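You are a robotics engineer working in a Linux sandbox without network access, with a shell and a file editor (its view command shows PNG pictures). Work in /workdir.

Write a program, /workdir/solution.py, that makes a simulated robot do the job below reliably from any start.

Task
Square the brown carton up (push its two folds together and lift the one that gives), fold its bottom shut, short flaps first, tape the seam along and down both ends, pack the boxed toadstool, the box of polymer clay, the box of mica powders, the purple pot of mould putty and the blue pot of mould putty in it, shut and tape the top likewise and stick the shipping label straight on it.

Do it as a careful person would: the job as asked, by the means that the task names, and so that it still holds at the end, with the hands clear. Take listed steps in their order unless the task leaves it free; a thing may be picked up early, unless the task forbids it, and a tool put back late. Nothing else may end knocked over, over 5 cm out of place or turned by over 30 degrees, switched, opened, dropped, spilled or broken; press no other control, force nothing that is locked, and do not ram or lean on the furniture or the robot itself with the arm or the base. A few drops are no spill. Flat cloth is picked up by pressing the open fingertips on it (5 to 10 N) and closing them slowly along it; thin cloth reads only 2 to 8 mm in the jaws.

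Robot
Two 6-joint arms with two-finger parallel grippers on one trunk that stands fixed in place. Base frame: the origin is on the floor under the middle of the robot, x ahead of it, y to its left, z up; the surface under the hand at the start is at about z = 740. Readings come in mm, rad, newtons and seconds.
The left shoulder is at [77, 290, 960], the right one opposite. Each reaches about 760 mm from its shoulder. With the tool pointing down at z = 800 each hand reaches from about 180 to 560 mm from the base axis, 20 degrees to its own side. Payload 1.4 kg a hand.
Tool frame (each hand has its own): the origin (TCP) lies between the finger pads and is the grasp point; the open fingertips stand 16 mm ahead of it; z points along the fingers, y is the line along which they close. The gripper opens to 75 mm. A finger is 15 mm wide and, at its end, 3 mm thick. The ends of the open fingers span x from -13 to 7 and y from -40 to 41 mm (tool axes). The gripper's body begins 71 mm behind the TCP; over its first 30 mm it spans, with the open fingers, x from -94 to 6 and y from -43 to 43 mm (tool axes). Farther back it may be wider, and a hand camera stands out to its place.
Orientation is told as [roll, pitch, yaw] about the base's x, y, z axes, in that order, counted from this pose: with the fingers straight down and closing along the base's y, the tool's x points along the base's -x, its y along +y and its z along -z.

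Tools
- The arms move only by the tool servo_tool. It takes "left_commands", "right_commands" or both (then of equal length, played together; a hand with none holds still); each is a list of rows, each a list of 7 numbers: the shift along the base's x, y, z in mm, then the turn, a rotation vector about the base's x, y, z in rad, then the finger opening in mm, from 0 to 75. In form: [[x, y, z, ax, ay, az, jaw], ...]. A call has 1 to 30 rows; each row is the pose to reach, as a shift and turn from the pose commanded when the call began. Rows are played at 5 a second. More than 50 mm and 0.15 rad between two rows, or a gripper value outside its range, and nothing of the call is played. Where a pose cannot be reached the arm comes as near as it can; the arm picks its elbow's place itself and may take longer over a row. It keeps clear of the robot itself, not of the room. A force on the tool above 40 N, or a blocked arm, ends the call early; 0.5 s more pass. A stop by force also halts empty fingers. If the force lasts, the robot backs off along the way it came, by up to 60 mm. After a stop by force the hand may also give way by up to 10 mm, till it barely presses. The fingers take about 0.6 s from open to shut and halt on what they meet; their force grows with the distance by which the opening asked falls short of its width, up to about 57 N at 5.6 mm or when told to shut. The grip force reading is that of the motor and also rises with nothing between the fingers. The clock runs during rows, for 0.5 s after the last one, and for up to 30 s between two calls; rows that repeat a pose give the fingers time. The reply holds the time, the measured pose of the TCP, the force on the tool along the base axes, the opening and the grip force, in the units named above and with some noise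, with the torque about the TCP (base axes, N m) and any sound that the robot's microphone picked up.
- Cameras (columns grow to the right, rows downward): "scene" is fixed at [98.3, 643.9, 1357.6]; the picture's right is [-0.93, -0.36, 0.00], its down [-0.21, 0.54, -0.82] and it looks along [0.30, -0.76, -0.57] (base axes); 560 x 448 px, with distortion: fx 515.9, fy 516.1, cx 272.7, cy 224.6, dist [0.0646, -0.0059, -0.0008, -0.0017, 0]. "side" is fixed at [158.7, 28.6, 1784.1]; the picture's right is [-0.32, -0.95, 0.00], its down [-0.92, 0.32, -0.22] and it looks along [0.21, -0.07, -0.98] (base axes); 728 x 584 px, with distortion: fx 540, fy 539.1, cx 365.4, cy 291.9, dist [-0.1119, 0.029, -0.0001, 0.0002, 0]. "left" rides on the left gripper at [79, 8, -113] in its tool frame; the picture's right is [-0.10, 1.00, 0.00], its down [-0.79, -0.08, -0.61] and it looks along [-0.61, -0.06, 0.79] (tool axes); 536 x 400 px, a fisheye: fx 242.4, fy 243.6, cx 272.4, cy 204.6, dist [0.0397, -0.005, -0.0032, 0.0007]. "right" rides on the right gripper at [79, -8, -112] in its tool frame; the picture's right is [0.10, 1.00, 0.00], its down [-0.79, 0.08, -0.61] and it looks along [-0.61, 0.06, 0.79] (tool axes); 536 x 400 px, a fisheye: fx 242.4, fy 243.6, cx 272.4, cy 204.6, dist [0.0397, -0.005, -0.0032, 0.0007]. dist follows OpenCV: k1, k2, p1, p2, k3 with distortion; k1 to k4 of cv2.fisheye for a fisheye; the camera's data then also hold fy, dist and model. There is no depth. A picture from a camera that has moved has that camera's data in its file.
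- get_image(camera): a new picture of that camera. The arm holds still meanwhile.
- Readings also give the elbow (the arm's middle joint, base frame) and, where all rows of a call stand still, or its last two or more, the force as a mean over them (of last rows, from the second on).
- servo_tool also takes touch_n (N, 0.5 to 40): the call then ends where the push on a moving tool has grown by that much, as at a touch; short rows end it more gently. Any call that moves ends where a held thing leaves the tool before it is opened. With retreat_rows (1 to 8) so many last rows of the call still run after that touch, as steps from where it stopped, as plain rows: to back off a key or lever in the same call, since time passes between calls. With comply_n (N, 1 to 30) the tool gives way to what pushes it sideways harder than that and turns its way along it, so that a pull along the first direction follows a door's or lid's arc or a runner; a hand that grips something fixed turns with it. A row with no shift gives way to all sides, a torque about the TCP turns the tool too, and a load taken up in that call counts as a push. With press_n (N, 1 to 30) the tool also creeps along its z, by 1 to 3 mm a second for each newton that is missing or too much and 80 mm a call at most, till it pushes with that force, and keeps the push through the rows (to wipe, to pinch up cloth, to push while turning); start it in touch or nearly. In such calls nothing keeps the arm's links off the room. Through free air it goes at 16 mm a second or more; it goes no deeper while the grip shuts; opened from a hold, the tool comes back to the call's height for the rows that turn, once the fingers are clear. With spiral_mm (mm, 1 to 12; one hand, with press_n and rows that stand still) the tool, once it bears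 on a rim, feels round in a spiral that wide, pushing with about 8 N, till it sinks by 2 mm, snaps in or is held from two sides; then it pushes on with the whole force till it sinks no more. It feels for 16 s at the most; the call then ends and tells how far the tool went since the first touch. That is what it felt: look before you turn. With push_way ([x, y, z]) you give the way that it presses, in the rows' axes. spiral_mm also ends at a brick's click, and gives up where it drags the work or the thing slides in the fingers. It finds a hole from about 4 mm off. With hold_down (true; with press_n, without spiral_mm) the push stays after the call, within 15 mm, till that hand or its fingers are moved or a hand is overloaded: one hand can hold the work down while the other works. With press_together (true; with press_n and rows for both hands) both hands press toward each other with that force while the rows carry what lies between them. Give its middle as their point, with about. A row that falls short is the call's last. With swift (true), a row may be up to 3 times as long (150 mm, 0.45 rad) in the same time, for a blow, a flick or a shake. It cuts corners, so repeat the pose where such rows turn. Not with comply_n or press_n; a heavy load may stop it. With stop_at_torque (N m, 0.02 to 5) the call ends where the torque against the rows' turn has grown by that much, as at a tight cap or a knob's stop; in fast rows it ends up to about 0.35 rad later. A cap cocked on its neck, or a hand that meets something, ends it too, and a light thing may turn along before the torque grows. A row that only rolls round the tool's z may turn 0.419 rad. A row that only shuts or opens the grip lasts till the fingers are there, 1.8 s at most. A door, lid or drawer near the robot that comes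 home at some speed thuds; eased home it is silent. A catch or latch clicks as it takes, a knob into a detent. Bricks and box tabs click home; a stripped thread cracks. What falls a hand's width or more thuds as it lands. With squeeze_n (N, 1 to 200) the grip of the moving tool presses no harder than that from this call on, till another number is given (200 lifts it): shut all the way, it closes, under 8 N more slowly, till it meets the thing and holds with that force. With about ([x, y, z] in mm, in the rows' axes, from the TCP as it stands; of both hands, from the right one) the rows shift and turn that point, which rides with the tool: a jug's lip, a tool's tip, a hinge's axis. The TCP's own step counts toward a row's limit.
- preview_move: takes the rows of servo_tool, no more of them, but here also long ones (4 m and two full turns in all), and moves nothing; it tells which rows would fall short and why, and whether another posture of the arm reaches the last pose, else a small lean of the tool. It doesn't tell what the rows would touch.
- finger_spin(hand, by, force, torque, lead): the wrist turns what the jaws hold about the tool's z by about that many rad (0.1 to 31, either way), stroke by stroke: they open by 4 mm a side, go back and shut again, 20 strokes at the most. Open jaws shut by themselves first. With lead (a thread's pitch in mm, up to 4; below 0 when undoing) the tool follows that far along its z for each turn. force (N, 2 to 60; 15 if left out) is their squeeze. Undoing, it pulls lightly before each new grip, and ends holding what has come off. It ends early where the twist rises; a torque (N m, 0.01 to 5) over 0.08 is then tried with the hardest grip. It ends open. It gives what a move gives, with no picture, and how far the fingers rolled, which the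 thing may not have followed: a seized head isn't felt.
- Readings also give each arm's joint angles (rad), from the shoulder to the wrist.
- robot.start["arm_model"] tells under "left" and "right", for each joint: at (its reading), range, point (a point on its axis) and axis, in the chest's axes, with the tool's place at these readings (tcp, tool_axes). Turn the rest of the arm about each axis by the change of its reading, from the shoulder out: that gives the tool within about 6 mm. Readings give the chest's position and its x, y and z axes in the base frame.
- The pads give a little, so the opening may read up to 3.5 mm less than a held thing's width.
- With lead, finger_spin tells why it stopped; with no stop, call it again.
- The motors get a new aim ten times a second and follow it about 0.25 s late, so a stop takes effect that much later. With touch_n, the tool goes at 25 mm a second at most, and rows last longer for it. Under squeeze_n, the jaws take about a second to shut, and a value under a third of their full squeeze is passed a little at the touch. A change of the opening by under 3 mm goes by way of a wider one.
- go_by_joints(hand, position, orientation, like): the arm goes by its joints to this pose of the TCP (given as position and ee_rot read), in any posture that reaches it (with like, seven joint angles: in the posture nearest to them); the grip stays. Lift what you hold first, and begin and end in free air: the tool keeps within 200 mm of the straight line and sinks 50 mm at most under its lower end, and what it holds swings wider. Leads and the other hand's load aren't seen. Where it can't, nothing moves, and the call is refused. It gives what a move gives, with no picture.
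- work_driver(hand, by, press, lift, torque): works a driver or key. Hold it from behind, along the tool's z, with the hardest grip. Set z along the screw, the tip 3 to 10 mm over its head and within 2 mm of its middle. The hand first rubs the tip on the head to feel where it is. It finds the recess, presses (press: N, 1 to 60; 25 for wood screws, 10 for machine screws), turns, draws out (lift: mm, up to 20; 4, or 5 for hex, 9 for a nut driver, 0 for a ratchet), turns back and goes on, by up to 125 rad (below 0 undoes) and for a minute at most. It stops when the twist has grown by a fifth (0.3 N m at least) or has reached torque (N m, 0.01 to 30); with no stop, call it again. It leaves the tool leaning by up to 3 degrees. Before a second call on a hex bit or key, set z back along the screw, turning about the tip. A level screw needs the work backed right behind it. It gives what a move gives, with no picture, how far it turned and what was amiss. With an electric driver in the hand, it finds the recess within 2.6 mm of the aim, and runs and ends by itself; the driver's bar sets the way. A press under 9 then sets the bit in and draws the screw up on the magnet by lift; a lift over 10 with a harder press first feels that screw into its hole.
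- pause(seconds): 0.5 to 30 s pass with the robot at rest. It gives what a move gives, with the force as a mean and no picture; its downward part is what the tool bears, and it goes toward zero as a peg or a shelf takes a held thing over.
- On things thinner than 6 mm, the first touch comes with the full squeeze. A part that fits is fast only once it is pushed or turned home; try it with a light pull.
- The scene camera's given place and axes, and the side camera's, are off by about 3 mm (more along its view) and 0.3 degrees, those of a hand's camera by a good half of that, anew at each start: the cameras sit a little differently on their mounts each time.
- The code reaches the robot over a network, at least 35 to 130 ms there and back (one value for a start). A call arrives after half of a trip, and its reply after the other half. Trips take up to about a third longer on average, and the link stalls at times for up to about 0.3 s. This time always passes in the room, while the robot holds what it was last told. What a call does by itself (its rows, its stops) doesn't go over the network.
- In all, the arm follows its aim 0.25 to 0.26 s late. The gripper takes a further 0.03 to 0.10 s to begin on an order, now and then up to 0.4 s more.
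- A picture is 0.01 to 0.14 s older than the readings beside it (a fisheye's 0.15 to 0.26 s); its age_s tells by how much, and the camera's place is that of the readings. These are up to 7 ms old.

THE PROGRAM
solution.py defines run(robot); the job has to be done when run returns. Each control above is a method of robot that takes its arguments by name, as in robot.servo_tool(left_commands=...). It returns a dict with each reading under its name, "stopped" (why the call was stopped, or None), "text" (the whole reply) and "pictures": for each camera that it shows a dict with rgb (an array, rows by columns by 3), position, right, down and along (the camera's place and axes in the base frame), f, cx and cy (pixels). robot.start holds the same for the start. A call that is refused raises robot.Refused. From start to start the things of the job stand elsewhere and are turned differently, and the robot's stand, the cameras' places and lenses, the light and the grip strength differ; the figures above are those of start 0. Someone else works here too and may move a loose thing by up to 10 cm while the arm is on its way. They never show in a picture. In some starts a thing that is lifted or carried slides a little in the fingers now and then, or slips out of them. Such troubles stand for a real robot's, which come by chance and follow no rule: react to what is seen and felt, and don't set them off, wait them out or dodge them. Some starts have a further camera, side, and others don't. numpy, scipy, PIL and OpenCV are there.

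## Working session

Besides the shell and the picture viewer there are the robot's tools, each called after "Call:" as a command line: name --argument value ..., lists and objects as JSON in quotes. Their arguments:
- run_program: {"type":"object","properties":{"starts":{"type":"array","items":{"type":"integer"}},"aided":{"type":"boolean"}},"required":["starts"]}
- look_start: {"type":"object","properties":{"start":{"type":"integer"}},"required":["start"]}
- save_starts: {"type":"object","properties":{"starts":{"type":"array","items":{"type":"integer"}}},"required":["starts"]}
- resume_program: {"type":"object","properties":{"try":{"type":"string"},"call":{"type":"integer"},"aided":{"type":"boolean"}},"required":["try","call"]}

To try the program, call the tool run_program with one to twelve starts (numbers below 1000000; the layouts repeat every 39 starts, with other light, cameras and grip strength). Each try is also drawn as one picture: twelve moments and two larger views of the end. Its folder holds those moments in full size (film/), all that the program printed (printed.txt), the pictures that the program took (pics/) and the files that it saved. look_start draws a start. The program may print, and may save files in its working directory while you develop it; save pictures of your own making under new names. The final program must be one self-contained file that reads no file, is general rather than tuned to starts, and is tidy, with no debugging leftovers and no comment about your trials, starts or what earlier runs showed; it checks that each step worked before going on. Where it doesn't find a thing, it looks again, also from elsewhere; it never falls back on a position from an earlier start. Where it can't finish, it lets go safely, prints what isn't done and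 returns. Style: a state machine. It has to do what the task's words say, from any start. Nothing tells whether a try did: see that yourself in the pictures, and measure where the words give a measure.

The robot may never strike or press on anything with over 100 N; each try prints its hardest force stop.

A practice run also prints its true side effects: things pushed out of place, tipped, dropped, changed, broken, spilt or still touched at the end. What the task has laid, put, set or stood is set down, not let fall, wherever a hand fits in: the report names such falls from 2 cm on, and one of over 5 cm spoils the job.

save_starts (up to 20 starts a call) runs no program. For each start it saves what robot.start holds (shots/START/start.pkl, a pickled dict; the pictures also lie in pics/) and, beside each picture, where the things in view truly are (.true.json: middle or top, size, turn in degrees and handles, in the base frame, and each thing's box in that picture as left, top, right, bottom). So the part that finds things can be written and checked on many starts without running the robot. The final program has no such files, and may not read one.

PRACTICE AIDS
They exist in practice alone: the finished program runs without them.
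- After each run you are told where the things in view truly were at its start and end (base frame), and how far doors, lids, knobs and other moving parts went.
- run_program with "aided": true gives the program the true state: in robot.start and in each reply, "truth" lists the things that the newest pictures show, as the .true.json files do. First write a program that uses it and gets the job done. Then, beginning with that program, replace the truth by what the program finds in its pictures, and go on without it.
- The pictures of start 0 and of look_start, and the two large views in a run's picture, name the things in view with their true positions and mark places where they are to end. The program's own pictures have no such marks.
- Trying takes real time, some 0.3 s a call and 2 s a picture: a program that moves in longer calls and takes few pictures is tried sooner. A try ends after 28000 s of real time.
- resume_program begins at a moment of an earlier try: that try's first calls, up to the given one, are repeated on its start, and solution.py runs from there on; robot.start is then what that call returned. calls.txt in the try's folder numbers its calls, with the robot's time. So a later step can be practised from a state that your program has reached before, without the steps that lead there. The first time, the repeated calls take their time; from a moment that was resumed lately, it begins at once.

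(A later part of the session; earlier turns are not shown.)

View /tmp/gun000.png

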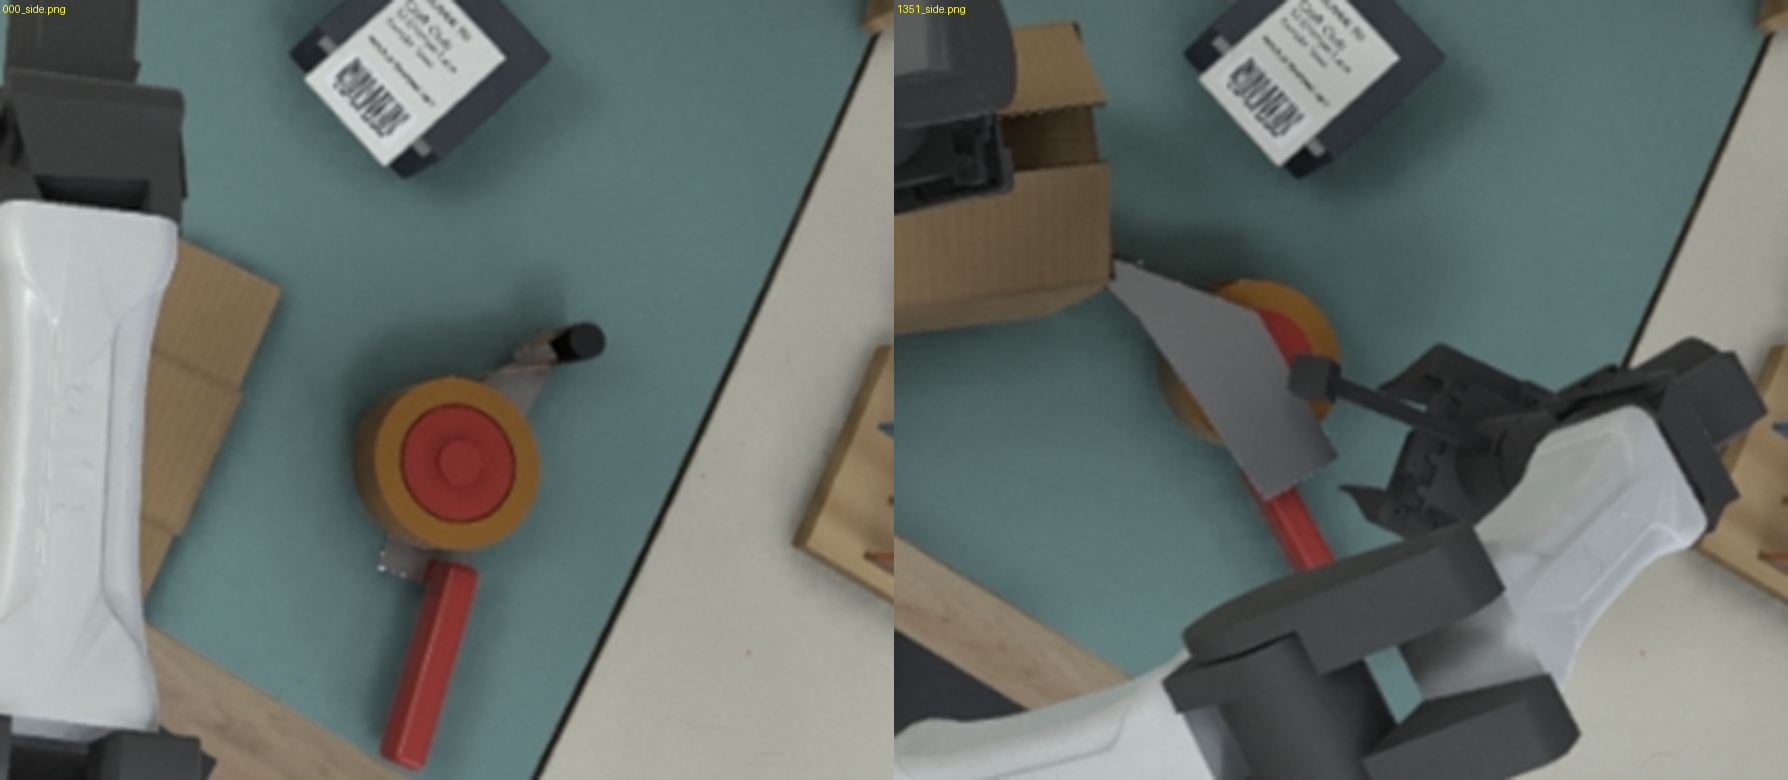

